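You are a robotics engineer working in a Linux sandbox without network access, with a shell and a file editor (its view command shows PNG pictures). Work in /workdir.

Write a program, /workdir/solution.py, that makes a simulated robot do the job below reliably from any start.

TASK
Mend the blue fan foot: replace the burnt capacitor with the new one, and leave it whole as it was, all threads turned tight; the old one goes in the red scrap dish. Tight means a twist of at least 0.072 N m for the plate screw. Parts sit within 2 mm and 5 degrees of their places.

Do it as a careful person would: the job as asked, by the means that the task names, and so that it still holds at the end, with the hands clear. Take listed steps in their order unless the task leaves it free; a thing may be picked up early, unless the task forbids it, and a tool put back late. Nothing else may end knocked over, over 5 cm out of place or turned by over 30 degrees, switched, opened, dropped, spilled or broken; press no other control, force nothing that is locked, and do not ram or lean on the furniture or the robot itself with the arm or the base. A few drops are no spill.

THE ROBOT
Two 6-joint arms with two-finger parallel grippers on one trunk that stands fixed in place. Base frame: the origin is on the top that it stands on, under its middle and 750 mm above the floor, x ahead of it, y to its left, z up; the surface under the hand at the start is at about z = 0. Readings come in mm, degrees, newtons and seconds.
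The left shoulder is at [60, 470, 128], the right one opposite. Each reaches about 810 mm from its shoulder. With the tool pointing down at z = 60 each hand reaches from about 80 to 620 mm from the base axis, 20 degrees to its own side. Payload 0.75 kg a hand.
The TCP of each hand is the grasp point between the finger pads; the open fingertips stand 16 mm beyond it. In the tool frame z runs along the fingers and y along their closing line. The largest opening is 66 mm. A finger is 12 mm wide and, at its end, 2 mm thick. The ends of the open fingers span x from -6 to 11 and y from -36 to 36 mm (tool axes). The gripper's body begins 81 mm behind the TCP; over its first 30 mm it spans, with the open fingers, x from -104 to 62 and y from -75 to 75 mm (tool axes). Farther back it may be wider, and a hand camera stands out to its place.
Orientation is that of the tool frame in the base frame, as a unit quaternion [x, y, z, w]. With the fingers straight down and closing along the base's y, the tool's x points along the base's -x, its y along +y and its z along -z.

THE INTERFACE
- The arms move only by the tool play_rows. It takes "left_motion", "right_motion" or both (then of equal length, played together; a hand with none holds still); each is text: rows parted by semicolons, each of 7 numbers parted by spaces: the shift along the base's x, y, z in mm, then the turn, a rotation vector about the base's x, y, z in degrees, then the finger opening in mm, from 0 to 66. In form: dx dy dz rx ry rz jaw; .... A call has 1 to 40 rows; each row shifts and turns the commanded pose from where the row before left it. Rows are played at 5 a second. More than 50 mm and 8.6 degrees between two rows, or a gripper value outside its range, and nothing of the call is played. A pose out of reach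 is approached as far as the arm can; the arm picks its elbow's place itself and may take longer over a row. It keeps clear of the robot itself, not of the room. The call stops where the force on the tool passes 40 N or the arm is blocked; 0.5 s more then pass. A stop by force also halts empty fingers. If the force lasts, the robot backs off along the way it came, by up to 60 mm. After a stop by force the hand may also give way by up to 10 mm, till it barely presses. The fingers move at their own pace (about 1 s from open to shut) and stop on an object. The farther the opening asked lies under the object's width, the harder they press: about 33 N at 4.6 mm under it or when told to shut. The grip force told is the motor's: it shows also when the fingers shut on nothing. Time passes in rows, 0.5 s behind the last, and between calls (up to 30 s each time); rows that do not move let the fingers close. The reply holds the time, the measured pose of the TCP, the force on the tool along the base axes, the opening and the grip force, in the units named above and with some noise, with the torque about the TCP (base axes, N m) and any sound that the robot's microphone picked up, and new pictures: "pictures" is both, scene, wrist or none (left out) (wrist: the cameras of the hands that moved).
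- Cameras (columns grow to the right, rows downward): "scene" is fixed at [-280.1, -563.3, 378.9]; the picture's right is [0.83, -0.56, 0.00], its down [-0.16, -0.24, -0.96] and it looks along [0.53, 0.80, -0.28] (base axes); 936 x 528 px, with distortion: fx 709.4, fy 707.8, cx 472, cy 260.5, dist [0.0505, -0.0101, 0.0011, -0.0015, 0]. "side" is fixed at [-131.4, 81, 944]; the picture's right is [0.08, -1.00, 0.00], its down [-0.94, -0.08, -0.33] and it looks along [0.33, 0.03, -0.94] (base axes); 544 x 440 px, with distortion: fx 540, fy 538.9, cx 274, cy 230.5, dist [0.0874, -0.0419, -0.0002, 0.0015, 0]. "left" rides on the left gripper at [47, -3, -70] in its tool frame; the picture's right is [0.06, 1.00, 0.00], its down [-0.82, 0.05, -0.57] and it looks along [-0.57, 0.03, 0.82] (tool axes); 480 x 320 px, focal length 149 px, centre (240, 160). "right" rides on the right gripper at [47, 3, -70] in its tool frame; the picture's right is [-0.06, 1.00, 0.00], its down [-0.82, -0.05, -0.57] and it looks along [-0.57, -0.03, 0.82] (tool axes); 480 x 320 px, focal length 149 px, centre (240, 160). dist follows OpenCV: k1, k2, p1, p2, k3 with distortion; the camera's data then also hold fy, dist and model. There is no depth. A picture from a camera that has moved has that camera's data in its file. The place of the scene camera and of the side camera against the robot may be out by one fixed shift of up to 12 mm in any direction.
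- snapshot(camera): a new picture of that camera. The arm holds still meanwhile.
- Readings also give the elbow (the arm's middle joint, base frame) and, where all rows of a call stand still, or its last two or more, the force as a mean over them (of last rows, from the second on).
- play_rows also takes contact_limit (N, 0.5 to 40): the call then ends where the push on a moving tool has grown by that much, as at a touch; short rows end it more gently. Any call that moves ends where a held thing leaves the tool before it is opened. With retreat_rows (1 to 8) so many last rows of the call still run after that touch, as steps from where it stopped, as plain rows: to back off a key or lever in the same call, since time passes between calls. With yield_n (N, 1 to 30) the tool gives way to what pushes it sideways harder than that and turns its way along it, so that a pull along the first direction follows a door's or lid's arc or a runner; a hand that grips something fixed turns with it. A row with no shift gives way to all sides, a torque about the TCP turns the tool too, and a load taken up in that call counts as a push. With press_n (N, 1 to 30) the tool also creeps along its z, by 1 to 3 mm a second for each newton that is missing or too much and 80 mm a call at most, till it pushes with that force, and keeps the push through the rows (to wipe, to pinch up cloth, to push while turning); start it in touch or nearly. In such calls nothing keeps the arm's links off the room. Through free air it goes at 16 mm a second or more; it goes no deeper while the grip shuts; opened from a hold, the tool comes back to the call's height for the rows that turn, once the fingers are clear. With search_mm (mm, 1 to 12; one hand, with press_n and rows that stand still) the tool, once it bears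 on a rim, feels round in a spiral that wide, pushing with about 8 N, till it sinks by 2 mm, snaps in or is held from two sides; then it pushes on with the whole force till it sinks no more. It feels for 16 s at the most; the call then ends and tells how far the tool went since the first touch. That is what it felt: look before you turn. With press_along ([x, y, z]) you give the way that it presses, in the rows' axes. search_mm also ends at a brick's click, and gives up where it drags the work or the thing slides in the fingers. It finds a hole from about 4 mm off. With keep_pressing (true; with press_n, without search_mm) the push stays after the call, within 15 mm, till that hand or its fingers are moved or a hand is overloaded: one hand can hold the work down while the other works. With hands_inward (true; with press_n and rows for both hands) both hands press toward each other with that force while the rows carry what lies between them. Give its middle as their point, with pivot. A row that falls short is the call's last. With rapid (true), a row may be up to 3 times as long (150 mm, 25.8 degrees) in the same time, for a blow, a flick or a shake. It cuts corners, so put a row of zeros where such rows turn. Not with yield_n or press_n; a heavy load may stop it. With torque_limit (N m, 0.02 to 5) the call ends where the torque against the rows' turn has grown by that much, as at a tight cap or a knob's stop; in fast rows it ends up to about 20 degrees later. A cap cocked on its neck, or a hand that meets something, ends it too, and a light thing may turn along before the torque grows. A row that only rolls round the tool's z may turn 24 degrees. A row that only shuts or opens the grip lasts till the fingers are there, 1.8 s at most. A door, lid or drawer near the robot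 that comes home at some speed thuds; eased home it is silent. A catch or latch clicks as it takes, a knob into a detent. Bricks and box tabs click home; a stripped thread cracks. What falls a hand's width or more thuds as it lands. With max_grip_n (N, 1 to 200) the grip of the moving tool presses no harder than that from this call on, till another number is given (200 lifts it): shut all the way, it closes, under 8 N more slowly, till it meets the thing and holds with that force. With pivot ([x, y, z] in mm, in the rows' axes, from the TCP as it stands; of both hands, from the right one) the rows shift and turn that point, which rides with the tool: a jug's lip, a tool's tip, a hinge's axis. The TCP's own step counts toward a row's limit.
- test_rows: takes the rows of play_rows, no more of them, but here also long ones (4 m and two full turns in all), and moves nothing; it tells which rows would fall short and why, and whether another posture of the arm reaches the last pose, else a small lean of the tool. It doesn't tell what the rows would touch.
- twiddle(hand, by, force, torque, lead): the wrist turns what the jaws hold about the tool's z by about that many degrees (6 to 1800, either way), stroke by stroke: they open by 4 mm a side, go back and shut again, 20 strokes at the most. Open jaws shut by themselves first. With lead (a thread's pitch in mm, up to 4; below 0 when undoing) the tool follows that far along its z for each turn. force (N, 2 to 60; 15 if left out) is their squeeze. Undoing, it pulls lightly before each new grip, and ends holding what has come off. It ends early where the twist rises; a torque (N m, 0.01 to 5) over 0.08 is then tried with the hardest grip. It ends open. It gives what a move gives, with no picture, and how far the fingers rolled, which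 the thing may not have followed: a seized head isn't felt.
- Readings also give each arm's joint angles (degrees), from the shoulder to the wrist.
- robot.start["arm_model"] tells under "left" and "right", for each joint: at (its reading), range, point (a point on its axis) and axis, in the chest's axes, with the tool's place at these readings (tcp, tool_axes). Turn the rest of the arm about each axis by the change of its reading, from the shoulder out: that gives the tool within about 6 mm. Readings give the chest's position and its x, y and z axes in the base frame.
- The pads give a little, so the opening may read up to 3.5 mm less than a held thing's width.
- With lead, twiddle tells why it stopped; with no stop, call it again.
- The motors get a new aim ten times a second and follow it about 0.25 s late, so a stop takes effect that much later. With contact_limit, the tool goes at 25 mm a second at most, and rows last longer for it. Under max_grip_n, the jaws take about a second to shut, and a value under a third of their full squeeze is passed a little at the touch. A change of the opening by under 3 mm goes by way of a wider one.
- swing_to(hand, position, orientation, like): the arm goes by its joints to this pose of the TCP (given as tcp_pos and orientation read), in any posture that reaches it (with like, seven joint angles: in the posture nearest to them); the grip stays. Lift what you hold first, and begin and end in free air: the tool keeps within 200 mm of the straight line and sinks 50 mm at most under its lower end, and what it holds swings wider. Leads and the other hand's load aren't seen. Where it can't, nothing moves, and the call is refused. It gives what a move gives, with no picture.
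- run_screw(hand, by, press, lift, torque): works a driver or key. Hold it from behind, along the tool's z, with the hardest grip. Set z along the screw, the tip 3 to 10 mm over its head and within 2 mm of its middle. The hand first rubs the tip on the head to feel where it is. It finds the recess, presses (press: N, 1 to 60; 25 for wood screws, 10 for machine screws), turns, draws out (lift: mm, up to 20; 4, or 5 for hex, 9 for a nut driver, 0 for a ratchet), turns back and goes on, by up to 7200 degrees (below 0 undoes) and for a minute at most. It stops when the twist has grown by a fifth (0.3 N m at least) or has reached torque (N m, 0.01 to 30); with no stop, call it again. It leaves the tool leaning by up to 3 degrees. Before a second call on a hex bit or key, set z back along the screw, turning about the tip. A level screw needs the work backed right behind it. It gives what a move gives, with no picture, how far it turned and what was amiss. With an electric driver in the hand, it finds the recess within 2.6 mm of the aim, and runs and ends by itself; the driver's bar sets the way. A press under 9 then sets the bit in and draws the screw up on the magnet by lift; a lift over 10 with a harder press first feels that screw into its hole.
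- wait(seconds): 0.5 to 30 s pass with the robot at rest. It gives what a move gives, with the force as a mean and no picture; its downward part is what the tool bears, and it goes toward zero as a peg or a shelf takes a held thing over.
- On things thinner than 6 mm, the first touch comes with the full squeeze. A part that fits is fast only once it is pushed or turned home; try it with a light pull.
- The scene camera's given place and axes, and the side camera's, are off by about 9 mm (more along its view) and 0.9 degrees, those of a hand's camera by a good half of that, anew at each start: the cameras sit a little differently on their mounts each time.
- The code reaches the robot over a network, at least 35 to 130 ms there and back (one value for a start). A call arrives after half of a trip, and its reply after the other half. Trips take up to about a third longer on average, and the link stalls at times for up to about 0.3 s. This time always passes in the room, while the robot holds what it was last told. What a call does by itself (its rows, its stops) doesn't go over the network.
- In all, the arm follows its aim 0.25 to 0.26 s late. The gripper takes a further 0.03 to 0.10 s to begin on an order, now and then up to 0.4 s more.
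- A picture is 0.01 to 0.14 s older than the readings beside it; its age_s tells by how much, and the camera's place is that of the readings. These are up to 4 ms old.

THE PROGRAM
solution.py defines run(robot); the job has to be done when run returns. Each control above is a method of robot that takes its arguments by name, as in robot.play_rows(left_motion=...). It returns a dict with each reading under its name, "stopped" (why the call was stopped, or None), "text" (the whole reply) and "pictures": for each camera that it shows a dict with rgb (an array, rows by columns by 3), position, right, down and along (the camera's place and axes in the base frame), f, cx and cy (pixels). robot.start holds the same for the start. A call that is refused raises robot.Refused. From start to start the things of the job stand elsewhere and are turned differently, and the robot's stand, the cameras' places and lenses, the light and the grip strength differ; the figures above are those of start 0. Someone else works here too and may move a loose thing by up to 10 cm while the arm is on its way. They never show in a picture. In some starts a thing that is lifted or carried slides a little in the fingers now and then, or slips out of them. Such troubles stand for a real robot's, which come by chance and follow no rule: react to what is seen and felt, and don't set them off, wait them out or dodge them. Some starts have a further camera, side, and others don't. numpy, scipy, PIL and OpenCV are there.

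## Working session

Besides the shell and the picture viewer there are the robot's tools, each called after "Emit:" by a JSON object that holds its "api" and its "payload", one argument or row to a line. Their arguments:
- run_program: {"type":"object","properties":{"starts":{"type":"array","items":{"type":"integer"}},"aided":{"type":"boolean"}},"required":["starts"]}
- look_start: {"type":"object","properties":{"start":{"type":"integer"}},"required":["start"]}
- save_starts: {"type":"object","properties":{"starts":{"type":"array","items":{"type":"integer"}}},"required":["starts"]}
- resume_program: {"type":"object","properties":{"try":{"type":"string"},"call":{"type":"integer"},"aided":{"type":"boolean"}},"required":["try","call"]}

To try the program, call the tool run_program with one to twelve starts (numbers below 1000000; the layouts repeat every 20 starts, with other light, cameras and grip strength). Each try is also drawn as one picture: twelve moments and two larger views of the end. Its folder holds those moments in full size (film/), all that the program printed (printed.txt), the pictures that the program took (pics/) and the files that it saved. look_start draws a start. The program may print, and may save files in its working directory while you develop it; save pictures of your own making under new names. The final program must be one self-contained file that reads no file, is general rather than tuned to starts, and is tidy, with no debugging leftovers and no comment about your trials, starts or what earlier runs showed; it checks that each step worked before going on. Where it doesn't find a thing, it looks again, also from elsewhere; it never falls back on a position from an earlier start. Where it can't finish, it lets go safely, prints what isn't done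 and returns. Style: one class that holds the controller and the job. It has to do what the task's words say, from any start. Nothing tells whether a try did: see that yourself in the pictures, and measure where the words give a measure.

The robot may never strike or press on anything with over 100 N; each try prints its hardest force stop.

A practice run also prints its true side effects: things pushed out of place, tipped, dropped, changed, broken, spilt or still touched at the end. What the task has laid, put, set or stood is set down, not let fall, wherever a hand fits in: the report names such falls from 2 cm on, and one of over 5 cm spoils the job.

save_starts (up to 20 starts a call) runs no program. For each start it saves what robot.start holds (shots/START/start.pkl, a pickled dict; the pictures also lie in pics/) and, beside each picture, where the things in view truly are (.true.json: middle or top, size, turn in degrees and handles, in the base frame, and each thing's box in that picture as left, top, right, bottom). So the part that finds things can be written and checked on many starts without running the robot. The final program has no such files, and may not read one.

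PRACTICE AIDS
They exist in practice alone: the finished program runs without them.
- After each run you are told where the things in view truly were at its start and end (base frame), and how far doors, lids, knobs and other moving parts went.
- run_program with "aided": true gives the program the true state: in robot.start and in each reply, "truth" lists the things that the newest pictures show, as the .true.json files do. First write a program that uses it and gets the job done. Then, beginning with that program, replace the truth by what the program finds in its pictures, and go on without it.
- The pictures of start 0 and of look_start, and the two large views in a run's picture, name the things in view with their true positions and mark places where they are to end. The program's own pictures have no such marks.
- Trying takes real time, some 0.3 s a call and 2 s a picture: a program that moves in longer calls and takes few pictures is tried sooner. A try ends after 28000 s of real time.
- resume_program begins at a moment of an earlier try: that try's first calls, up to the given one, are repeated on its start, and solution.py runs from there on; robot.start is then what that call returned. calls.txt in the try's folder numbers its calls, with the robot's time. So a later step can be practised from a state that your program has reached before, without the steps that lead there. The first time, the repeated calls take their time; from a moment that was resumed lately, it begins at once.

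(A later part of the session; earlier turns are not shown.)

View /workdir/tmp/m.png

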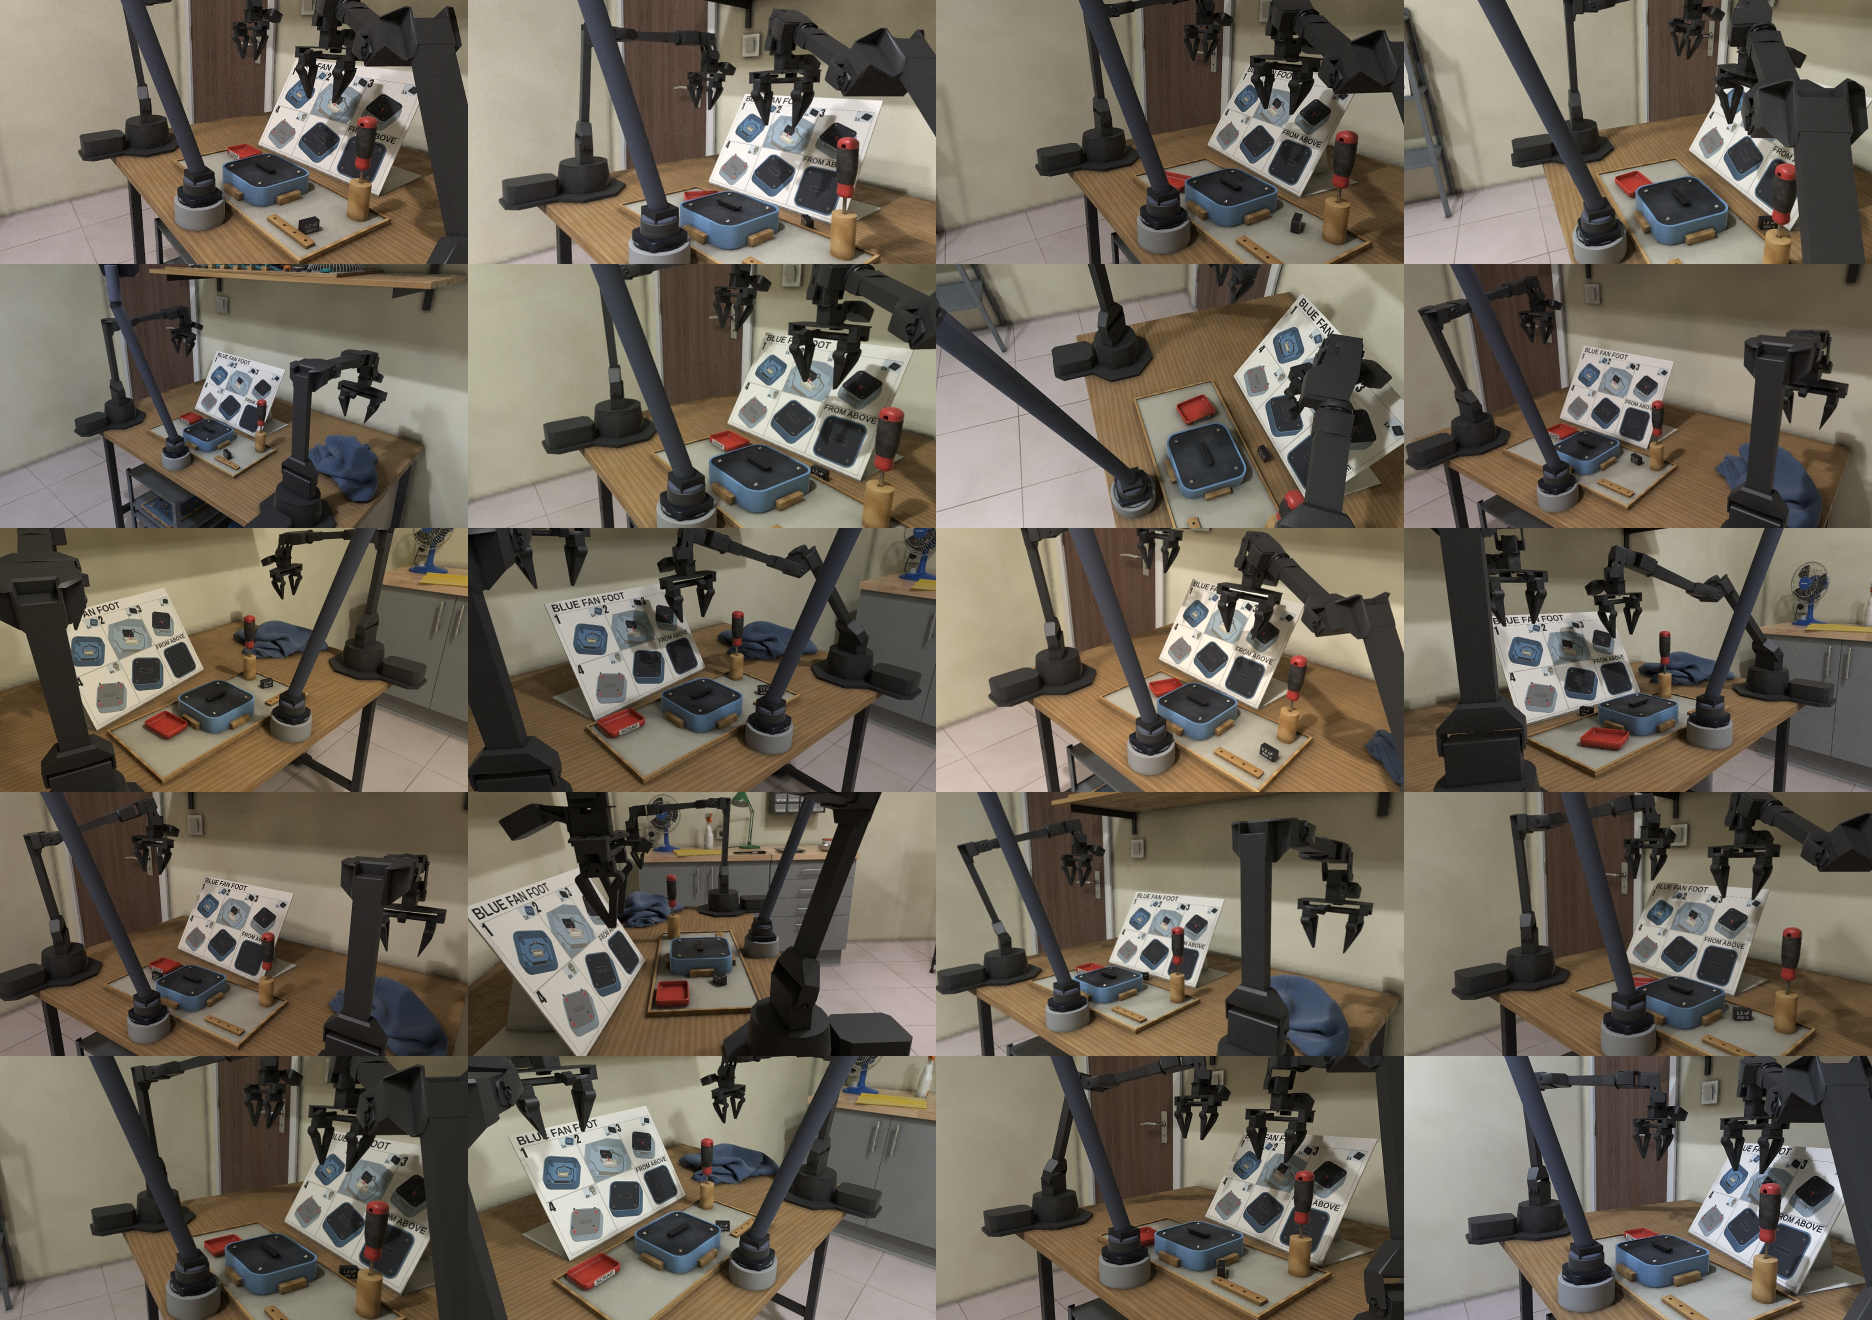

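View /workdir/tmp/m2.png

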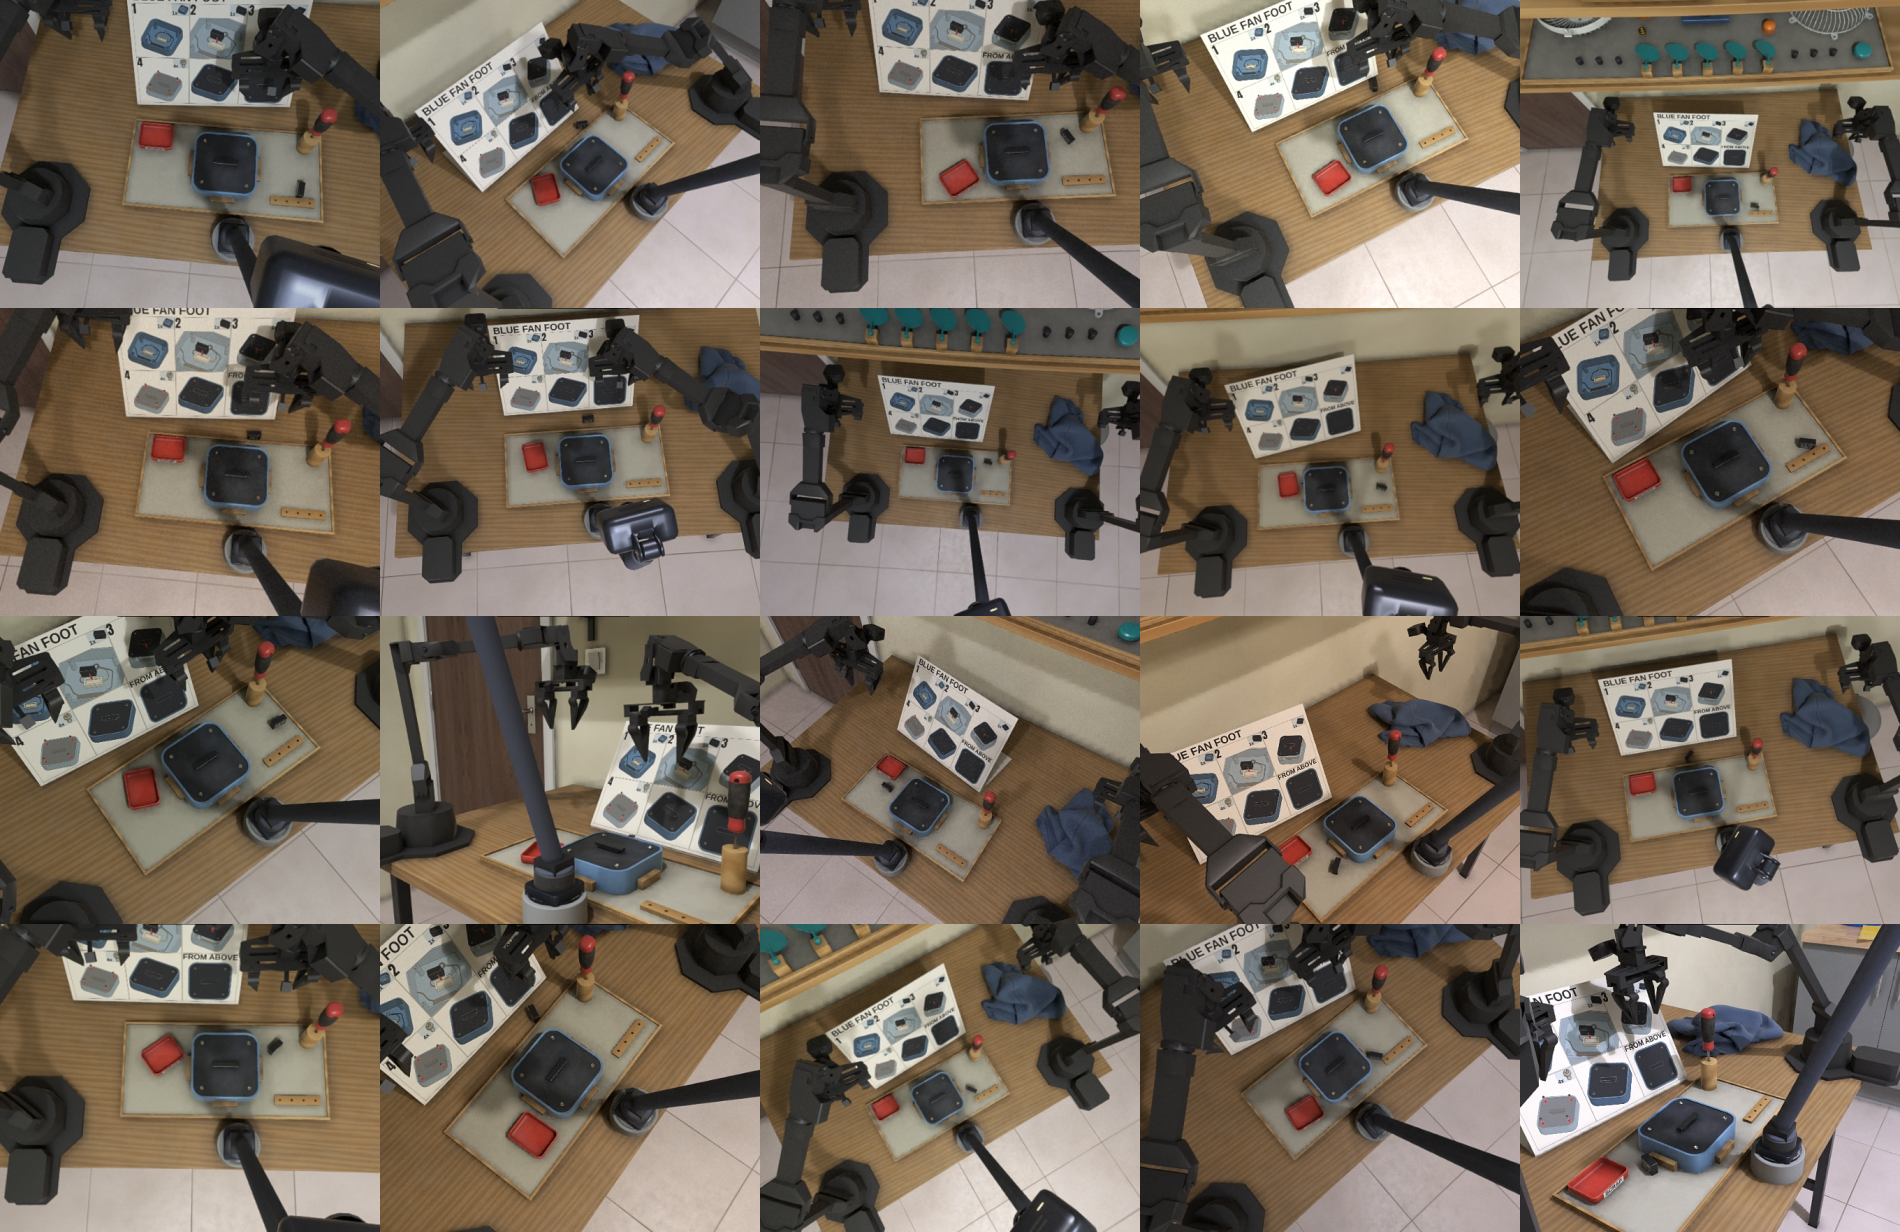

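```bash
cd /workdir; for s in 4 7 13; do echo == $s; python3 - <<E
import json,glob
for f in glob.glob('shots/$s/pics/*.true.json'):
    print(f)
    for t in json.load(open(f))['things']: print('  ',{k:v for k,v in t.items() if k in ('name','centre','size','yaw')})
E
done | head -70
```

```text
== 4
shots/4/pics/000_side.true.json
   {'name': 'bottom plate', 'centre': [185.0, 30.0, 55.0], 'size': [149.0, 149.0, 13.0], 'yaw': -90.0}
   {'name': 'new capacitor', 'centre': [141.0, -118.0, 21.0], 'size': [37.0, 15.0, 25.0], 'yaw': -107.0}
   {'name': 'red scrap dish', 'size': [80.0, 60.0], 'yaw': -90.0}
   {'name': 'blue work shorts', 'centre': [390.0, -455.0, 29.0]}
   {'name': 'cross screwdriver', 'centre': [257.0, -175.0, 112.0], 'size': [204.0, 34.0, 31.0], 'yaw': 176.0}
   {'name': 'red scrap dish', 'centre': [255.0, 215.0, 17.0], 'size': [90.0, 70.0, 18.0], 'yaw': -90.0}
   {'name': 'fan foot leaflet', 'centre': [440.0, 93.0, 133.0], 'size': [420.0, 193.0, 265.0], 'yaw': -94.0}
shots/4/pics/000_scene.true.json
   {'name': 'bottom plate', 'centre': [185.0, 30.0, 55.0], 'size': [149.0, 149.0, 13.0], 'yaw': -90.0}
   {'name': 'new capacitor', 'centre': [141.0, -118.0, 21.0], 'size': [37.0, 15.0, 25.0], 'yaw': -107.0}
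   {'name': 'red scrap dish', 'size': [80.0, 60.0], 'yaw': -90.0}
   {'name': 'blue work shorts', 'centre': [390.0, -455.0, 29.0]}
   {'name': 'cross screwdriver', 'centre': [257.0, -175.0, 112.0], 'size': [204.0, 34.0, 31.0], 'yaw': 176.0}
   {'name': 'red scrap dish', 'centre': [255.0, 215.0, 17.0], 'size': [90.0, 70.0, 18.0], 'yaw': -90.0}
   {'name': 'fan foot leaflet', 'centre': [440.0, 93.0, 133.0], 'size': [420.0, 193.0, 265.0], 'yaw': -94.0}
shots/4/pics/000_right.true.json
   {'name': 'bottom plate', 'centre': [185.0, 30.0, 55.0], 'size': [149.0, 149.0, 13.0], 'yaw': -90.0}
   {'name': 'new capacitor', 'centre': [141.0, -118.0, 21.0], 'size': [37.0, 15.0, 25.0], 'yaw': -107.0}
   {'name': 'red scrap dish', 'size': [80.0, 60.0], 'yaw': -90.0}
   {'name': 'blue work shorts', 'centre': [390.0, -455.0, 29.0]}
   {'name': 'cross screwdriver', 'centre': [257.0, -175.0, 112.0], 'size': [204.0, 34.0, 31.0], 'yaw': 176.0}
   {'name': 'red scrap dish', 'centre': [255.0, 215.0, 17.0], 'size': [90.0, 70.0, 18.0], 'yaw': -90.0}
   {'name': 'fan foot leaflet', 'centre': [440.0, 93.0, 133.0], 'size': [420.0, 193.0, 265.0], 'yaw': -94.0}
shots/4/pics/000_left.true.json
   {'name': 'bottom plate', 'centre': [185.0, 30.0, 55.0], 'size': [149.0, 149.0, 13.0], 'yaw': -90.0}
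   {'name': 'new capacitor', 'centre': [141.0, -118.0, 21.0], 'size': [37.0, 15.0, 25.0], 'yaw': -107.0}
   {'name': 'red scrap dish', 'size': [80.0, 60.0], 'yaw': -90.0}
   {'name': 'blue work shorts', 'centre': [390.0, -455.0, 29.0]}
   {'name': 'cross screwdriver', 'centre': [257.0, -175.0, 112.0], 'size': [204.0, 34.0, 31.0], 'yaw': 176.0}
   {'name': 'red scrap dish', 'centre': [255.0, 215.0, 17.0], 'size': [90.0, 70.0, 18.0], 'yaw': -90.0}
   {'name': 'fan foot leaflet', 'centre': [440.0, 93.0, 133.0], 'size': [420.0, 193.0, 265.0], 'yaw': -94.0}
== 7
shots/7/pics/000_side.true.json
   {'name': 'bottom plate', 'centre': [185.0, 80.0, 55.0], 'size': [149.0, 149.0, 13.0], 'yaw': -90.0}
   {'name': 'new capacitor', 'centre': [248.0, -62.0, 21.0], 'size': [37.0, 15.0, 25.0], 'yaw': -102.0}
   {'name': 'plate screw', 'centre': [130.0, 135.0, 47.0], 'size': [9.0, 9.0, 14.0], 'yaw': -90.0}
   {'name': 'plate screw', 'centre': [240.0, 135.0, 47.0], 'size': [9.0, 9.0, 14.0], 'yaw': -90.0}
   {'name': 'plate screw', 'centre': [130.0, 25.0, 47.0], 'size': [9.0, 9.0, 14.0], 'yaw': -90.0}
   {'name': 'plate screw', 'centre': [240.0, 25.0, 47.0], 'size': [9.0, 9.0, 14.0], 'yaw': -90.0}
   {'name': 'red scrap dish', 'size': [80.0, 60.0], 'yaw': -90.0}
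   {'name': 'blue work shorts', 'centre': [390.0, -405.0, 29.0]}
   {'name': 'red scrap dish', 'centre': [255.0, 265.0, 17.0], 'size': [90.0, 70.0, 18.0], 'yaw': -90.0}
   {'name': 'fan foot leaflet', 'centre': [444.0, 173.0, 133.0], 'size': [420.0, 193.0, 265.0], 'yaw': -91.0}
   {'name': 'cross screwdriver', 'centre': [257.0, -125.0, 112.0], 'size': [204.0, 34.0, 31.0], 'yaw': 176.0}
shots/7/pics/000_scene.true.json
   {'name': 'bottom plate', 'centre': [185.0, 80.0, 55.0], 'size': [149.0, 149.0, 13.0], 'yaw': -90.0}
   {'name': 'new capacitor', 'centre': [248.0, -62.0, 21.0], 'size': [37.0, 15.0, 25.0], 'yaw': -102.0}
   {'name': 'plate screw', 'centre': [130.0, 135.0, 47.0], 'size': [9.0, 9.0, 14.0], 'yaw': -90.0}
   {'name': 'plate screw', 'centre': [240.0, 135.0, 47.0], 'size': [9.0, 9.0, 14.0], 'yaw': -90.0}
   {'name': 'plate screw', 'centre': [130.0, 25.0, 47.0], 'size': [9.0, 9.0, 14.0], 'yaw': -90.0}
   {'name': 'plate screw', 'centre': [240.0, 25.0, 47.0], 'size': [9.0, 9.0, 14.0], 'yaw': -90.0}
   {'name': 'red scrap dish', 'size': [80.0, 60.0], 'yaw': -90.0}
   {'name': 'blue work shorts', 'centre': [390.0, -405.0, 29.0]}
   {'name': 'red scrap dish', 'centre': [255.0, 265.0, 17.0], 'size': [90.0, 70.0, 18.0], 'yaw': -90.0}
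   {'name': 'fan foot leaflet', 'centre': [444.0, 173.0, 133.0], 'size': [420.0, 193.0, 265.0], 'yaw': -91.0}
   {'name': 'cross screwdriver', 'centre': [257.0, -125.0, 112.0], 'size': [204.0, 34.0, 31.0], 'yaw': 176.0}
shots/7/pics/000_right.true.json
   {'name': 'bottom plate', 'centre': [185.0, 80.0, 55.0], 'size': [149.0, 149.0, 13.0], 'yaw': -90.0}
   {'name': 'new capacitor', 'centre': [248.0, -62.0, 21.0], 'size': [37.0, 15.0, 25.0], 'yaw': -102.0}
   {'name': 'plate screw', 'centre': [130.0, 135.0, 47.0], 'size': [9.0, 9.0, 14.0], 'yaw': -90.0}
   {'name': 'plate screw', 'centre': [240.0, 135.0, 47.0], 'size': [9.0, 9.0, 14.0], 'yaw': -90.0}
   {'name': 'plate screw', 'centre': [130.0, 25.0, 47.0], 'size': [9.0, 9.0, 14.0], 'yaw': -90.0}
   {'name': 'plate screw', 'centre': [240.0, 25.0, 47.0], 'size': [9.0, 9.0, 14.0], 'yaw': -90.0}
   {'name': 'red scrap dish', 'size': [80.0, 60.0], 'yaw': -90.0}
   {'name': 'blue work shorts', 'centre': [390.0, -405.0, 29.0]}
   {'name': 'red scrap dish', 'centre': [255.0, 265.0, 17.0], 'size': [90.0, 70.0, 18.0], 'yaw': -90.0}
   {'name': 'fan foot leaflet', 'centre': [444.0, 173.0, 133.0], 'size': [420.0, 193.0, 265.0], 'yaw': -91.0}
   {'name': 'cross screwdriver', 'centre': [257.0, -125.0, 112.0], 'size': [204.0, 34.0, 31.0], 'yaw': 176.0}
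```

```bash
cd /workdir; cat > dev.py <<'E'
import numpy as np, pickle, time, os
from scipy.spatial.transform import Rotation as Ro
np.set_printoptions(precision=2, suppress=True, linewidth=160)
DOWN=Ro.from_quat([0,1,0,0])
def down(yaw): return Ro.from_euler('z',yaw,degrees=True)*DOWN
class Dev:
    def __init__(s,robot):
        s.r=robot; s.last=robot.start; s.log=[robot.start]
        s.jaw={h:min(66,robot.start[h+'_opening']) for h in('left','right')}
    def got(s,rep,tag=''):
        rep['tag']=tag
        s.log.append(rep)
        if 'right_tcp_pos' in rep: s.last=rep
        return rep
    def pos(s,h): return np.array(s.last[h+'_tcp_pos'],float)
    def rot(s,h): return Ro.from_quat(s.last[h+'_orientation'])
    def show(s,h,tag=''):
        r=s.last
        print(tag,'t',r['t'],h,'p',s.pos(h),'r',(s.rot(h)*DOWN.inv()).as_rotvec(degrees=True),'F',r[h+'_force'],'M',r[h+'_moment'],'o',r[h+'_opening'],r[h+'_gripper_force'],'q',r[h+'_joint angles'],r['stopped'])
    def rows(s,h,rows,tag='',**k):
        txt='; '.join(' '.join('%.3f'%v for v in r) for r in rows)
        s.jaw[h]=rows[-1][6]
        return s.got(s.r.play_rows(**{h+'_motion':txt},**k),tag)
    def step(s,h,d=(0,0,0),rv=(0,0,0),jaw=None,v=30,still=0,tag='',**k):
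        d=np.array(d,float);rv=np.array(rv,float)
        j=s.jaw[h] if jaw is None else jaw
        n=max(1,int(np.ceil(max(np.linalg.norm(d)/v,np.linalg.norm(rv)/8))))
        rep=s.rows(h,[[*(d/n),*(rv/n),j]]*n+[[0]*6+[j]]*still,tag,**k)
        s.show(h,tag); return rep
    def go(s,h,p,R=None,**k):
        rv=(0,0,0) if R is None else (R*s.rot(h).inv()).as_rotvec(degrees=True)
        return s.step(h,np.array(p)-s.pos(h),rv,**k)
    def snap(s,c,tag=''):
        return s.got(s.r.snapshot(camera=c),tag)
    def save(s): pickle.dump(s.log,open('log.pkl','wb'))
E
cat > exp1.py <<'E'
def run(robot):
    d=Dev(robot)
    print(os.getcwd(), os.listdir('.'))
    try:
        h='right'
        r=d.go(h,[200,20,200],down(0),pictures='both',tag='a'); print(r['text']); print(r.keys()); print(r.get('truth'))
        d.step(h,still=2)
        d.step(h,still=2)
        r=d.snap('right'); print(r['text'],r.keys())
        d.go(h,[185,30,170],down(90),pictures='wrist',tag='b')
        d.go(h,[185,30,120],down(90),pictures='wrist',tag='c')
        d.step(h,jaw=30,pictures='wrist')
        d.step(h,jaw=14,pictures='wrist')
        d.step(h,jaw=0,pictures='wrist')
        for i in range(6): d.step(h,(1,0,0))
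        for i in range(8): d.step(h,(-1,0,0))
        for i in range(6): d.step(h,(0,1,0))
        for i in range(8): d.step(h,(0,-1,0))
        for i in range(6): d.step(h,(0,0,1))
        for i in range(8): d.step(h,(0,0,-1))
        d.go(h,[240,-25,95],down(90),jaw=20,pictures='both',tag='d')
        d.go(h,[185,-25,200],down(90),jaw=66,pictures='wrist',tag='e')
        d.go(h,[185,-25,200],down(170),jaw=66,pictures='wrist',tag='e')
        d.go(h,[185,-50,280],down(90),jaw=66,pictures='wrist',tag='e')
        d.go(h,[250,-300,280],down(40),jaw=66,pictures='wrist',tag='e')
        h='left'
        d.go(h,[300,200,300],down(0),pictures='wrist')
        d.go(h,[370,120,220],Ro.from_euler('y',-25,degrees=True)*down(0),pictures='both')
        d.go(h,[390,80,260],Ro.from_euler('y',-25,degrees=True)*down(0),pictures='both')
    finally:
        d.save()
E
cat dev.py exp1.py > solution.py
```

```text
(no output)
```

Emit:
{"api": "run_program", "payload": {
  "starts": [0],
  "aided": true
}}

```text
start 0: the program ran to its end; ended at 60 s after 59 calls; force stops 0; side effects: none; picture: runs/003_start0/film.png
truly, at the start (base frame, mm): bottom plate middle [185.0, 30.0, 55.0], turned -90.0 degrees; new capacitor middle [141.0, -163.0, 21.0], turned 171.0 degrees; plate screw middle [130.0, 85.0, 47.0], turned -90.0 degrees; plate screw middle [240.0, 85.0, 47.0], turned -90.0 degrees; plate screw middle [130.0, -25.0, 47.0], turned -90.0 degrees; plate screw middle [240.0, -25.0, 47.0], turned -90.0 degrees; red scrap dish top [255.0, 215.0, 12.0], turned -90.0 degrees; cross screwdriver middle [255.0, -175.0, 112.0], turned 173.0 degrees; blue fan foot middle [185.0, 30.0, 30.0], turned -90.0 degrees; fan foot leaflet middle [462.0, 77.0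, 133.0], turned -86.0 degrees; repair tray middle [185.0, 30.0, 42.0], turned -90.0 degrees; red scrap dish middle [255.0, 215.0, 17.0], turned -90.0 degrees
truly, at the end (base frame, mm): bottom plate middle [185.0, 30.0, 55.0], turned -90.0 degrees; new capacitor middle [141.0, -163.0, 21.0], turned 171.0 degrees; plate screw middle [130.0, 85.0, 47.0], turned -90.0 degrees; plate screw middle [240.0, 85.0, 47.0], turned -90.0 degrees; plate screw middle [130.0, -25.0, 47.0], turned -90.0 degrees; plate screw middle [240.0, -25.0, 47.0], turned -90.0 degrees; red scrap dish top [255.0, 215.0, 12.0], turned -90.0 degrees; fan foot leaflet middle [462.0, 77.0, 133.0], turned -86.0 degrees; cross screwdriver middle [255.0, -175.0, 112.0], turned 173.0 degrees; red scrap dish middle [255.0, 215.0, 17.0], turned -90.0 degrees; blue fan foot middle [185.0, 30.0, 30.0], turned -90.0 degrees; repair tray middle [185.0, 30.0, 42.0], turned -90.0 degrees; blue work shorts middle [390.0, -455.0, 29.0], its own corners (two of the hem, then the upper outer ends) [[356.0, -501.0, 2.0], [452.0, -490.0, 1.0], [458.0, -496.0, 35.0], [391.0, -542.0, 1.0]], the middle of its top edge [479.0, -444.0, 55.0], 24% lying open
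F [0.1, 0.1, -2.3] M [0.0, -0.05, 0.02] o 0.0 25.7 q [76.4, 34.3, 0.0, 61.5, 0.0, 86.1, -14.1] None
 t 40.4 right p [179.8  26.8 112.3] r [-0.89  1.53 90.48] F [1.4, 2.9, -1.0] M [-0.02, 0.03, 0.04] o 0.0 25.5 q [76.4, 34.3, 0.0, 61.5, 0.0, 85.9, -14.1] None
 t 41.1 right p [179.9  27.1 112.4] r [-0.89  1.4  90.48] F [0.9, 4.4, 0.3] M [0.0, -0.04, 0.0] o 0.0 25.5 q [76.4, 34.3, 0.0, 61.5, 0.0, 85.8, -14.1] None
 t 42.0 right p [180.2  27.8 111.9] r [-0.76  1.15 90.48] F [0.9, 5.1, -1.0] M [-0.04, -0.01, 0.01] o 0.0 25.6 q [76.4, 34.3, 0.0, 61.6, 0.0, 85.4, -14.1] None
 t 42.8 right p [179.9  27.6 111.1] r [-0.76  1.27 90.48] F [2.2, 5.1, 0.7] M [-0.05, 0.0, 0.04] o 0.0 25.8 q [76.4, 34.3, 0.0, 61.8, 0.0, 85.3, -14.1] None
 t 43.6 right p [179.9  27.8 111.1] r [-0.76  1.15 90.48] F [1.4, 3.5, -0.2] M [0.0, 0.0, 0.01] o 0.0 25.5 q [76.4, 34.2, 0.0, 61.8, 0.0, 85.2, -14.1] None
 t 44.4 right p [180.   28.  110.6] r [-0.76  1.15 90.48] F [1.0, 4.2, 0.3] M [-0.03, -0.02, 0.0] o 0.0 25.9 q [76.4, 34.2, 0.0, 62.0, 0.0, 85.0, -14.1] None
 t 45.1 right p [180.1  27.7 110.1] r [-0.64  1.15 90.48] F [1.4, 3.8, 1.6] M [-0.02, -0.02, -0.03] o 0.0 25.8 q [76.4, 34.2, 0.0, 62.1, 0.0, 84.9, -14.1] None
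d t 46.4 right p [239.2 -24.6  93.6] r [ 0.25  0.13 89.84] F [2.0, 4.5, -0.1] M [-0.02, -0.02, 0.0] o 20.0 0.0 q [68.0, 27.1, 0.0, 77.4, 0.2, 75.6, -22.0] None
e t 47.8 right p [187.9 -24.5 196.9] r [-0.13  0.76 90.08] F [-0.2, 0.7, -2.4] M [0.04, 0.01, 0.05] o 65.8 0.1 q [73.9, 21.6, 0.0, 66.1, 0.2, 92.9, -16.2] None
e t 50.4 right p [180.7 -26.  209.3] r [  3.75   0.51 169.63] F [-1.8, -3.1, -1.7] M [0.03, -0.04, -0.01] o 65.8 0.0 q [73.7, 21.2, 0.0, 64.5, 2.4, 95.2, -95.8] None
e t 53.0 right p [188.8 -47.6 275.8] r [-2.42  0.76 90.47] F [0.1, -0.9, -0.9] M [0.02, 0.01, 0.05] o 65.8 0.2 q [73.7, 20.4, 0.0, 52.7, -1.7, 108.6, -17.4] None
e t 55.6 right p [ 247.6 -298.6  290.9] r [-0.23 -1.52 40.39] F [1.4, 1.7, 1.5] M [0.03, -0.06, 0.02] o 65.8 0.1 q [43.1, -19.5, 0.0, 98.0, -0.8, 100.3, 2.5] None
 t 57.5 left p [299.5 202.5 299.8] r [ 0.34  0.   -0.34] F [-2.2, 1.8, -2.6] M [0.01, -0.04, -0.04] o 65.9 0.0 q [48.3, 1.8, 0.0, 74.0, -0.2, 104.5, 47.9] None
 t 59.1 left p [372.  120.  223.3] r [ -0.46 -25.07   0.12] F [0.8, -0.3, 1.4] M [0.02, 0.02, 0.0] o 65.9 0.1 q [56.9, 11.1, 0.0, 80.2, -21.3, 75.1, 60.1] None
 t 60.1 left p [390.5  80.7 252.4] r [  0.58 -25.18   0.12] F [-2.6, 3.9, -0.9] M [-0.02, 0.03, 0.04] o 65.9 0.0 q [57.9, 21.6, 0.0, 59.2, -21.6, 86.1, 57.0] None
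```

```bash
cd /workdir; ls -R runs/003_start0 | head -70; cut -c1-400 runs/003_start0/printed.txt | head -100; head -5 runs/003_start0/calls.txt | cut -c1-200
```

```text
runs/003_start0:
calls.txt
film
film.png
log.pkl
pics
printed.txt
solution.py

runs/003_start0/film:
00_0s.png
01_1s.png
02_7s.png
03_18s.png
04_24s.png
05_30s.png
06_35s.png
07_41s.png
08_46s.png
09_59s.png
10_60s.png
11_60s.png

runs/003_start0/pics:
000_left.json
000_left.png
000_right.json
000_right.png
000_scene.json
000_scene.png
000_side.json
000_side.png
001_right.json
001_right.png
001_scene.json
001_scene.png
004_right.json
004_right.png
005_right.json
005_right.png
007_right.json
007_right.png
008_right.json
008_right.png
009_right.json
009_right.png
010_right.json
010_right.png
059_right.json
059_right.png
059_scene.json
059_scene.png
060_right.json
060_right.png
061_right.json
061_right.png
062_right.json
062_right.png
064_right.json
064_right.png
065_left.json
065_left.png
066_left.json
066_left.png
066_scene.json
066_scene.png
067_left.json
067_left.png
067_scene.json
067_scene.png
/workdir/runs/003_start0 ['.link', 'solution.py', 'printed.txt', 'pics']
a t 1.4 right p [199.9  20.5 199.4] r [-0.23  0.    0.34] F [0.7, 3.1, 1.3] M [-0.04, 0.08, 0.01] o 65.9 0.1 q [74.1, 33.7, 0.0, 45.8, 0.0, 100.7, 73.8] None
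t: 1.4
left_tcp_pos: [367.1, 358.2, 278.2]
left_orientation: [0.001, 1.0, 0.003, -0.01]
left_force: [-0.3, 0.2, 0.0]
left_moment: [0.01, -0.04, 0.03]
left_opening: 65.9
left_gripper_force: 0.0
left_joint angles: [20.0, -4.8, 0.0, 86.0, 0.1, 99.9, 19.8]
left_elbow: [92.0, 457.8, 432.1]
right_tcp_pos: [199.9, 20.5, 199.4]
right_orientation: [-0.003, 1.0, -0.002, 0.0]
right_force: [0.7, 3.1, 1.3]
right_moment: [-0.04, 0.08, 0.01]
right_opening: 65.9
right_gripper_force: 0.1
right_joint angles: [74.1, 33.7, 0.0, 45.8, 0.0, 100.7, 73.8]
right_elbow: [119.1, -262.0, 344.9]
right joints allow a turn about the tool's z of: [100.0, -250.0]
chest position: [-0.1, -0.0, 128.1]
chest axes: [[1.0, 0.0, 0.0], [0.0, 1.0, 0.0], [0.0, 0.0, 1.0]]
dict_keys(['stopped', 'text', 't', 'left_tcp_pos', 'left_orientation', 'left_force', 'left_moment', 'left_opening', 'left_gripper_force', 'left_joint angles', 'left_elbow', 'right_tcp_pos', 'right_orientation', 'right_force', 'right_moment', 'right_opening', 'right_gripper_force', 'right_joint angles', 'right_elbow', "right joints allow a turn about the tool's z of", 'chest position', 'chest axes'
[{'name': 'bottom plate', 'centre': [185.0, 30.0, 55.0], 'size': [149.0, 149.0, 13.0], 'yaw': -90.0, 'tilt': 0, 'foot_top_z': [48.0, 61.0]}, {'name': 'new capacitor', 'centre': [141.0, -163.0, 21.0], 'size': [37.0, 15.0, 25.0], 'yaw': 171.0, 'tilt': 0, 'foot_top_z': [8.0, 33.0]}, {'name': 'plate screw', 'centre': [130.0, 85.0, 47.0], 'size': [9.0, 9.0, 14.0], 'yaw': -90.0, 'tilt': 0, 'foot_top_z':
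 t 2.6 right p [200.   20.6 199. ] r [-0.23  0.    0.23] F [1.0, 3.8, 3.4] M [0.01, 0.01, 0.0] o 65.9 0.0 q [74.1, 33.7, 0.0, 45.9, 0.0, 100.6, 73.8] None
 t 3.8 right p [200.   20.5 198.9] r [-0.23  0.    0.23] F [1.1, 3.6, 1.1] M [-0.05, 0.04, 0.05] o 65.9 0.1 q [74.1, 33.7, 0.0, 46.0, 0.0, 100.6, 73.9] None
taken dict_keys(['stopped', 'text', 'taken', 'truth', 'pictures', 'tag'])
b t 7.1 right p [188.4  27.4 174.9] r [ 1.02  1.53 89.34] F [0.1, -3.0, -0.5] M [0.04, -0.04, -0.03] o 65.9 0.1 q [75.0, 34.2, 0.0, 49.6, 1.5, 97.0, -14.2] None
c t 8.1 right p [184.1  28.9 114.1] r [-0.13  1.15 90.08] F [2.6, 2.4, 0.4] M [-0.05, 0.03, 0.01] o 65.9 0.0 q [75.9, 34.4, 0.0, 61.0, 0.4, 85.6, -14.3] None
 t 9.3 right p [184.5  28.1 110.3] r [-0.25  1.02 90.08] F [1.9, 5.4, 0.4] M [0.03, 0.02, -0.05] o 30.1 0.1 q [75.9, 34.3, 0.0, 61.8, 0.3, 84.8, -14.3] None
 t 10.3 right p [183.8  26.  110.5] r [-0.64  1.53 90.16] F [0.7, -1.7, -1.1] M [0.08, 0.02, -0.04] o 14.1 0.2 q [75.9, 34.3, 0.0, 61.8, 0.3, 85.4, -14.3] None
 t 11.3 right p [184.5  27.8 110.5] r [-0.51  0.89 90.16] F [1.4, 2.5, -0.1] M [-0.04, 0.03, 0.04] o 0.0 25.7 q [76.0, 34.3, 0.0, 61.8, 0.0, 84.9, -14.3] None
 t 12.1 right p [184.4  27.8 110.6] r [-0.51  0.89 90.16] F [-0.5, 1.1, -0.6] M [0.01, 0.01, -0.01] o 0.0 25.9 q [76.0, 34.3, 0.0, 61.8, 0.0, 84.9, -14.3] None
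 t 12.9 right p [184.4  27.8 110.7] r [-0.51  0.89 90.16] F [0.6, 0.5, 0.3] M [0.03, 0.01, -0.02] o 0.0 26.4 q [76.0, 34.3, 0.0, 61.8, 0.0, 84.9, -14.3] None
 t 13.7 right p [184.3  27.5 110.8] r [-0.64  0.89 90.16] F [0.6, -1.4, -1.2] M [0.07, 0.0, -0.01] o 0.0 25.6 q [76.0, 34.3, 0.0, 61.8, 0.0, 85.0, -14.3] None
 t 14.5 right p [184.2  27.3 111. ] r [-0.76  1.02 90.32] F [-0.8, -2.3, -1.3] M [0.06, 0.01, -0.04] o 0.0 25.3 q [76.0, 34.3, 0.0, 61.8, 0.0, 85.1, -14.4] None
 t 15.3 right p [184.3  27.6 112. ] r [-0.64  0.89 90.48] F [-0.1, -1.5, -1.2] M [0.06, 0.01, -0.07] o 0.0 26.2 q [76.0, 34.3, 0.0, 61.6, 0.0, 85.2, -14.5] None
 t 16.1 right p [184.4  27.7 112.1] r [-0.64  0.89 90.48] F [-0.3, -2.5, -1.2] M [0.0, -0.06, -0.02] o 0.0 25.9 q [76.0, 34.3, 0.0, 61.6, 0.0, 85.2, -14.5] None
 t 16.9 right p [184.5  27.7 112.3] r [-0.51  0.89 90.48] F [-1.0, -3.4, -1.7] M [0.05, 0.0, -0.04] o 0.0 25.4 q [76.0, 34.3, 0.0, 61.5, 0.0, 85.2, -14.5] None
 t 17.6 right p [184.5  27.8 112.4] r [-0.51  0.89 90.4 ] F [-1.1, -1.6, -0.6] M [0.03, 0.02, 0.01] o 0.0 26.0 q [76.0, 34.3, 0.0, 61.5, 0.0, 85.2, -14.5] None
 t 18.5 right p [184.4  27.9 112.5] r [-0.51  0.89 90.48] F [0.4, -1.2, -1.6] M [0.02, -0.02, 0.0] o 0.0 25.8 q [76.0, 34.3, 0.0, 61.5, -0.1, 85.2, -14.5] None
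 t 19.3 right p [184.4  27.9 112.6] r [-0.51  0.89 90.48] F [0.8, -2.8, -1.2] M [0.01, 0.01, 0.0] o 0.0 25.9 q [76.0, 34.3, 0.0, 61.5, -0.1, 85.2, -14.5] None
 t 20.1 right p [184.4  28.  112.7] r [-0.51  0.89 90.48] F [-0.4, -1.9, -0.7] M [0.04, 0.03, 0.04] o 0.0 26.1 q [76.0, 34.3, 0.0, 61.5, -0.1, 85.2, -14.5] None
 t 20.9 right p [184.4  28.1 112.8] r [-0.51  0.89 90.48] F [0.8, 0.3, 0.4] M [0.0, 0.01, 0.01] o 0.0 25.8 q [76.0, 34.3, 0.0, 61.4, -0.1, 85.2, -14.5] None
 t 21.7 right p [184.3  28.1 112.9] r [-0.51  0.89 90.48] F [0.5, -0.7, -1.7] M [-0.03, 0.01, 0.02] o 0.0 25.9 q [76.0, 34.3, 0.0, 61.4, -0.1, 85.2, -14.5] None
 t 22.5 right p [182.9  29.1 113. ] r [-0.51  0.64 90.48] F [1.5, 2.4, -0.1] M [-0.01, 0.05, 0.02] o 0.0 25.7 q [76.2, 34.3, 0.0, 61.4, -0.1, 85.1, -14.4] None
 t 23.2 right p [182.8  29.  113.1] r [-0.51  0.64 90.48] F [-0.9, -1.7, -0.2] M [0.07, 0.01, 0.09] o 0.0 25.7 q [76.2, 34.3, 0.0, 61.4, -0.1, 85.1, -14.4] None
 t 24.0 right p [182.3  29.4 114.4] r [-0.51  0.64 90.48] F [-0.8, -4.1, -1.1] M [-0.01, 0.01, 0.04] o 0.0 26.0 q [76.2, 34.3, 0.0, 61.2, -0.1, 85.4, -14.3] None
 t 24.8 right p [182.7  30.1 116.3] r [-0.38  0.51 90.49] F [-2.0, -4.9, -1.2] M [0.0, -0.02, 0.05] o 0.0 26.2 q [76.2, 34.3, 0.0, 60.8, -0.1, 85.5, -14.3] None
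 t 25.6 right p [182.2  30.7 116.8] r [-0.25  0.51 90.49] F [-0.8, -5.0, -1.2] M [0.04, 0.02, 0.0] o 0.0 25.5 q [76.3, 34.3, 0.0, 60.7, -0.1, 85.6, -14.2] None
 t 26.4 right p [182.4  32.2 116.9] r [-0.25  0.25 90.49] F [-1.1, -5.7, -0.4] M [0.04, 0.0, 0.06] o 0.0 25.5 q [76.3, 34.6, 0.0, 60.1, -0.1, 85.7, -14.2] None
 t 27.2 right p [181.9  32.9 117.1] r [-0.25  0.25 90.49] F [-1.5, -4.8, -1.0] M [0.02, 0.0, 0.01] o 0.0 25.9 q [76.4, 34.7, 0.0, 59.9, -0.1, 85.9, -14.1] None
 t 28.0 right p [181.8  33.  117.2] r [-0.25  0.25 90.49] F [-1.1, -2.6, 0.2] M [0.01, 0.02, 0.06] o 0.0 25.9 q [76.4, 34.7, 0.0, 59.8, -0.1, 85.9, -14.1] None
 t 28.8 right p [181.8  33.3 117.1] r [-0.25  0.25 90.49] F [-0.4, -1.0, -0.6] M [0.04, -0.03, 0.05] o 0.0 26.4 q [76.4, 34.7, 0.0, 59.8, -0.1, 85.8, -14.1] None
 t 29.6 right p [181.6  32.7 117.1] r [-0.25  0.51 90.49] F [0.9, 0.5, 0.4] M [-0.06, 0.0, 0.02] o 0.0 25.7 q [76.4, 34.7, 0.0, 59.8, -0.1, 86.0, -14.1] None
 t 30.6 right p [181.5  32.2 115.8] r [-0.38  0.51 90.49] F [0.4, 2.9, -0.2] M [-0.03, 0.01, 0.0] o 0.0 25.8 q [76.4, 34.7, 0.0, 60.1, -0.1, 85.8, -14.1] None
 t 31.4 right p [181.3  31.5 114.4] r [-0.51  0.76 90.48] F [-0.1, 3.3, 0.1] M [-0.05, -0.01, 0.03] o 0.0 25.9 q [76.4, 34.7, 0.0, 60.4, -0.1, 85.7, -14.1] None
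 t 32.2 right p [180.8  30.2 111.9] r [-0.64  0.89 90.48] F [0.1, 4.0, 0.7] M [-0.01, 0.0, 0.04] o 0.0 25.6 q [76.4, 34.7, 0.0, 60.9, -0.1, 85.5, -14.1] None
 t 33.0 right p [180.5  28.8 109.2] r [-0.76  1.27 90.48] F [0.8, 6.0, 0.6] M [-0.02, -0.01, 0.01] o 0.0 25.9 q [76.4, 34.7, 0.0, 61.5, -0.1, 85.2, -14.1] None
 t 33.8 right p [180.4  28.5 108.6] r [-0.89  1.27 90.48] F [1.6, 6.2, -0.2] M [-0.04, -0.03, 0.04] o 0.0 26.3 q [76.4, 34.7, 0.0, 61.6, -0.1, 85.2, -14.1] None
 t 34.6 right p [180.2  28.1 110.1] r [-0.76  1.27 90.48] F [2.2, 5.1, -0.4] M [0.03, -0.01, -0.01] o 0.0 26.6 q [76.4, 34.5, 0.0, 61.7, -0.1, 85.2, -14.1] None
 t 35.4 right p [180.1  28.  110.2] r [-0.76  1.27 90.48] F [1.4, 5.8, 1.1] M [0.02, 0.01, 0.04] o 0.0 26.3 q [76.4, 34.4, 0.0, 61.7, -0.1, 85.2, -14.1] None
 t 36.4 right p [180.2  27.3 110.1] r [-0.89  1.27 90.48] F [1.0, 4.4, -0.8] M [0.02, -0.06, 0.02] o 0.0 26.5 q [76.4, 34.4, 0.0, 61.8, -0.1, 85.4, -14.1] None
 t 37.2 right p [180.   26.6 110.4] r [-1.02  1.66 90.48] F [0.4, 0.9, -1.4] M [0.0, -0.03, 0.03] o 0.0 26.2 q [76.4, 34.4, 0.0, 61.7, 0.0, 85.6, -14.1] None
 t 38.0 right p [179.7  25.8 110.6] r [-1.15  1.78 90.48] F [-0.2, 0.7, -1.3] M [0.06, -0.04, 0.02] o 0.0 25.7 q [76.4, 34.4, 0.0, 61.7, 0.0, 85.8, -14.1] None
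 t 38.8 right p [179.7  25.9 111.7] r [-1.15  1.78 90.48] F [0.6, -0.4, -1.5] M [0.04, -0.04, 0.02] o 0.0 25.7 q [76.4, 34.4, 0.0, 61.5, 0.0, 86.0, -14.1] None
 t 39.5 right p [179.7  26.  112.1] r [-1.15  1.78 90.48] F [0.1, 0.1, -2.3] M [0.0, -0.05, 0.02] o 0.0 25.7 q [76.4, 34.3, 0.0, 61.5, 0.0, 86.1, -14.1] None
 t 40.4 right p [179.8  26.8 112.3] r [-0.89  1.53 90.48] F [1.4, 2.9, -1.0] M [-0.02, 0.03, 0.04] o 0.0 25.5 q [76.4, 34.3, 0.0, 61.5, 0.0, 85.9, -14.1] None
 t 41.1 right p [179.9  27.1 112.4] r [-0.89  1.4  90.48] F [0.9, 4.4, 0.3] M [0.0, -0.04, 0.0] o 0.0 25.5 q [76.4, 34.3, 0.0, 61.5, 0.0, 85.8, -14.1] None
 t 42.0 right p [180.2  27.8 111.9] r [-0.76  1.15 90.48] F [0.9, 5.1, -1.0] M [-0.04, -0.01, 0.01] o 0.0 25.6 q [76.4, 34.3, 0.0, 61.6, 0.0, 85.4, -14.1] None
 t 42.8 right p [179.9  27.6 111.1] r [-0.76  1.27 90.48] F [2.2, 5.1, 0.7] M [-0.05, 0.0, 0.04] o 0.0 25.8 q [76.4, 34.3, 0.0, 61.8, 0.0, 85.3, -14.1] None
 t 43.6 right p [179.9  27.8 111.1] r [-0.76  1.15 90.48] F [1.4, 3.5, -0.2] M [0.0, 0.0, 0.01] o 0.0 25.5 q [76.4, 34.2, 0.0, 61.8, 0.0, 85.2, -14.1] None
 t 44.4 right p [180.   28.  110.6] r [-0.76  1.15 90.48] F [1.0, 4.2, 0.3] M [-0.03, -0.02, 0.0] o 0.0 25.9 q [76.4, 34.2, 0.0, 62.0, 0.0, 85.0, -14.1] None
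 t 45.1 right p [180.1  27.7 110.1] r [-0.64  1.15 90.48] F [1.4, 3.8, 1.6] M [-0.02, -0.02, -0.03] o 0.0 25.8 q [76.4, 34.2, 0.0, 62.1, 0.0, 84.9, -14.1] None
d t 46.4 right p [239.2 -24.6  93.6] r [ 0.25  0.13 89.84] F [2.0, 4.5, -0.1] M [-0.02, -0.02, 0.0] o 20.0 0.0 q [68.0, 27.1, 0.0, 77.4, 0.2, 75.6, -22.0] None
e t 47.8 right p [187.9 -24.5 196.9] r [-0.13  0.76 90.08] F [-0.2, 0.7, -2.4] M [0.04, 0.01, 0.05] o 65.8 0.1 q [73.9, 21.6, 0.0, 66.1, 0.2, 92.9, -16.2] None
e t 50.4 right p [180.7 -26.  209.3] r [  3.75   0.51 169.63] F [-1.8, -3.1, -1.7] M [0.03, -0.04, -0.01] o 65.8 0.0 q [73.7, 21.2, 0.0, 64.5, 2.4, 95.2, -95.8] None
e t 53.0 right p [188.8 -47.6 275.8] r [-2.42  0.76 90.47] F [0.1, -0.9, -0.9] M [0.02, 0.01, 0.05] o 65.8 0.2 q [73.7, 20.4, 0.0, 52.7, -1.7, 108.6, -17.4] None
e t 55.6 right p [ 247.6 -298.6  290.9] r [-0.23 -1.52 40.39] F [1.4, 1.7, 1.5] M [0.03, -0.06, 0.02] o 65.8 0.1 q [43.1, -19.5, 0.0, 98.0, -0.8, 100.3, 2.5] None
 t 57.5 left p [299.5 202.5 299.8] r [ 0.34  0.   -0.34] F [-2.2, 1.8, -2.6] M [0.01, -0.04, -0.04] o 65.9 0.0 q [48.3, 1.8, 0.0, 74.0, -0.2, 104.5, 47.9] None
 t 59.1 left p [372.  120.  223.3] r [ -0.46 -25.07   0.12] F [0.8, -0.3, 1.4] M [0.02, 0.02, 0.0] o 65.9 0.1 q [56.9, 11.1, 0.0, 80.2, -21.3, 75.1, 60.1] None
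 t 60.1 left p [390.5  80.7 252.4] r [  0.58 -25.18   0.12] F [-2.6, 3.9, -0.9] M [-0.02, 0.03, 0.04] o 65.9 0.0 q [57.9, 21.6, 0.0, 59.2, -21.6, 86.1, 57.0] None
1 1.4 s play_rows
2 2.6 s play_rows
3 3.8 s play_rows
4 3.9 s snapshot
5 7.1 s play_rows
```

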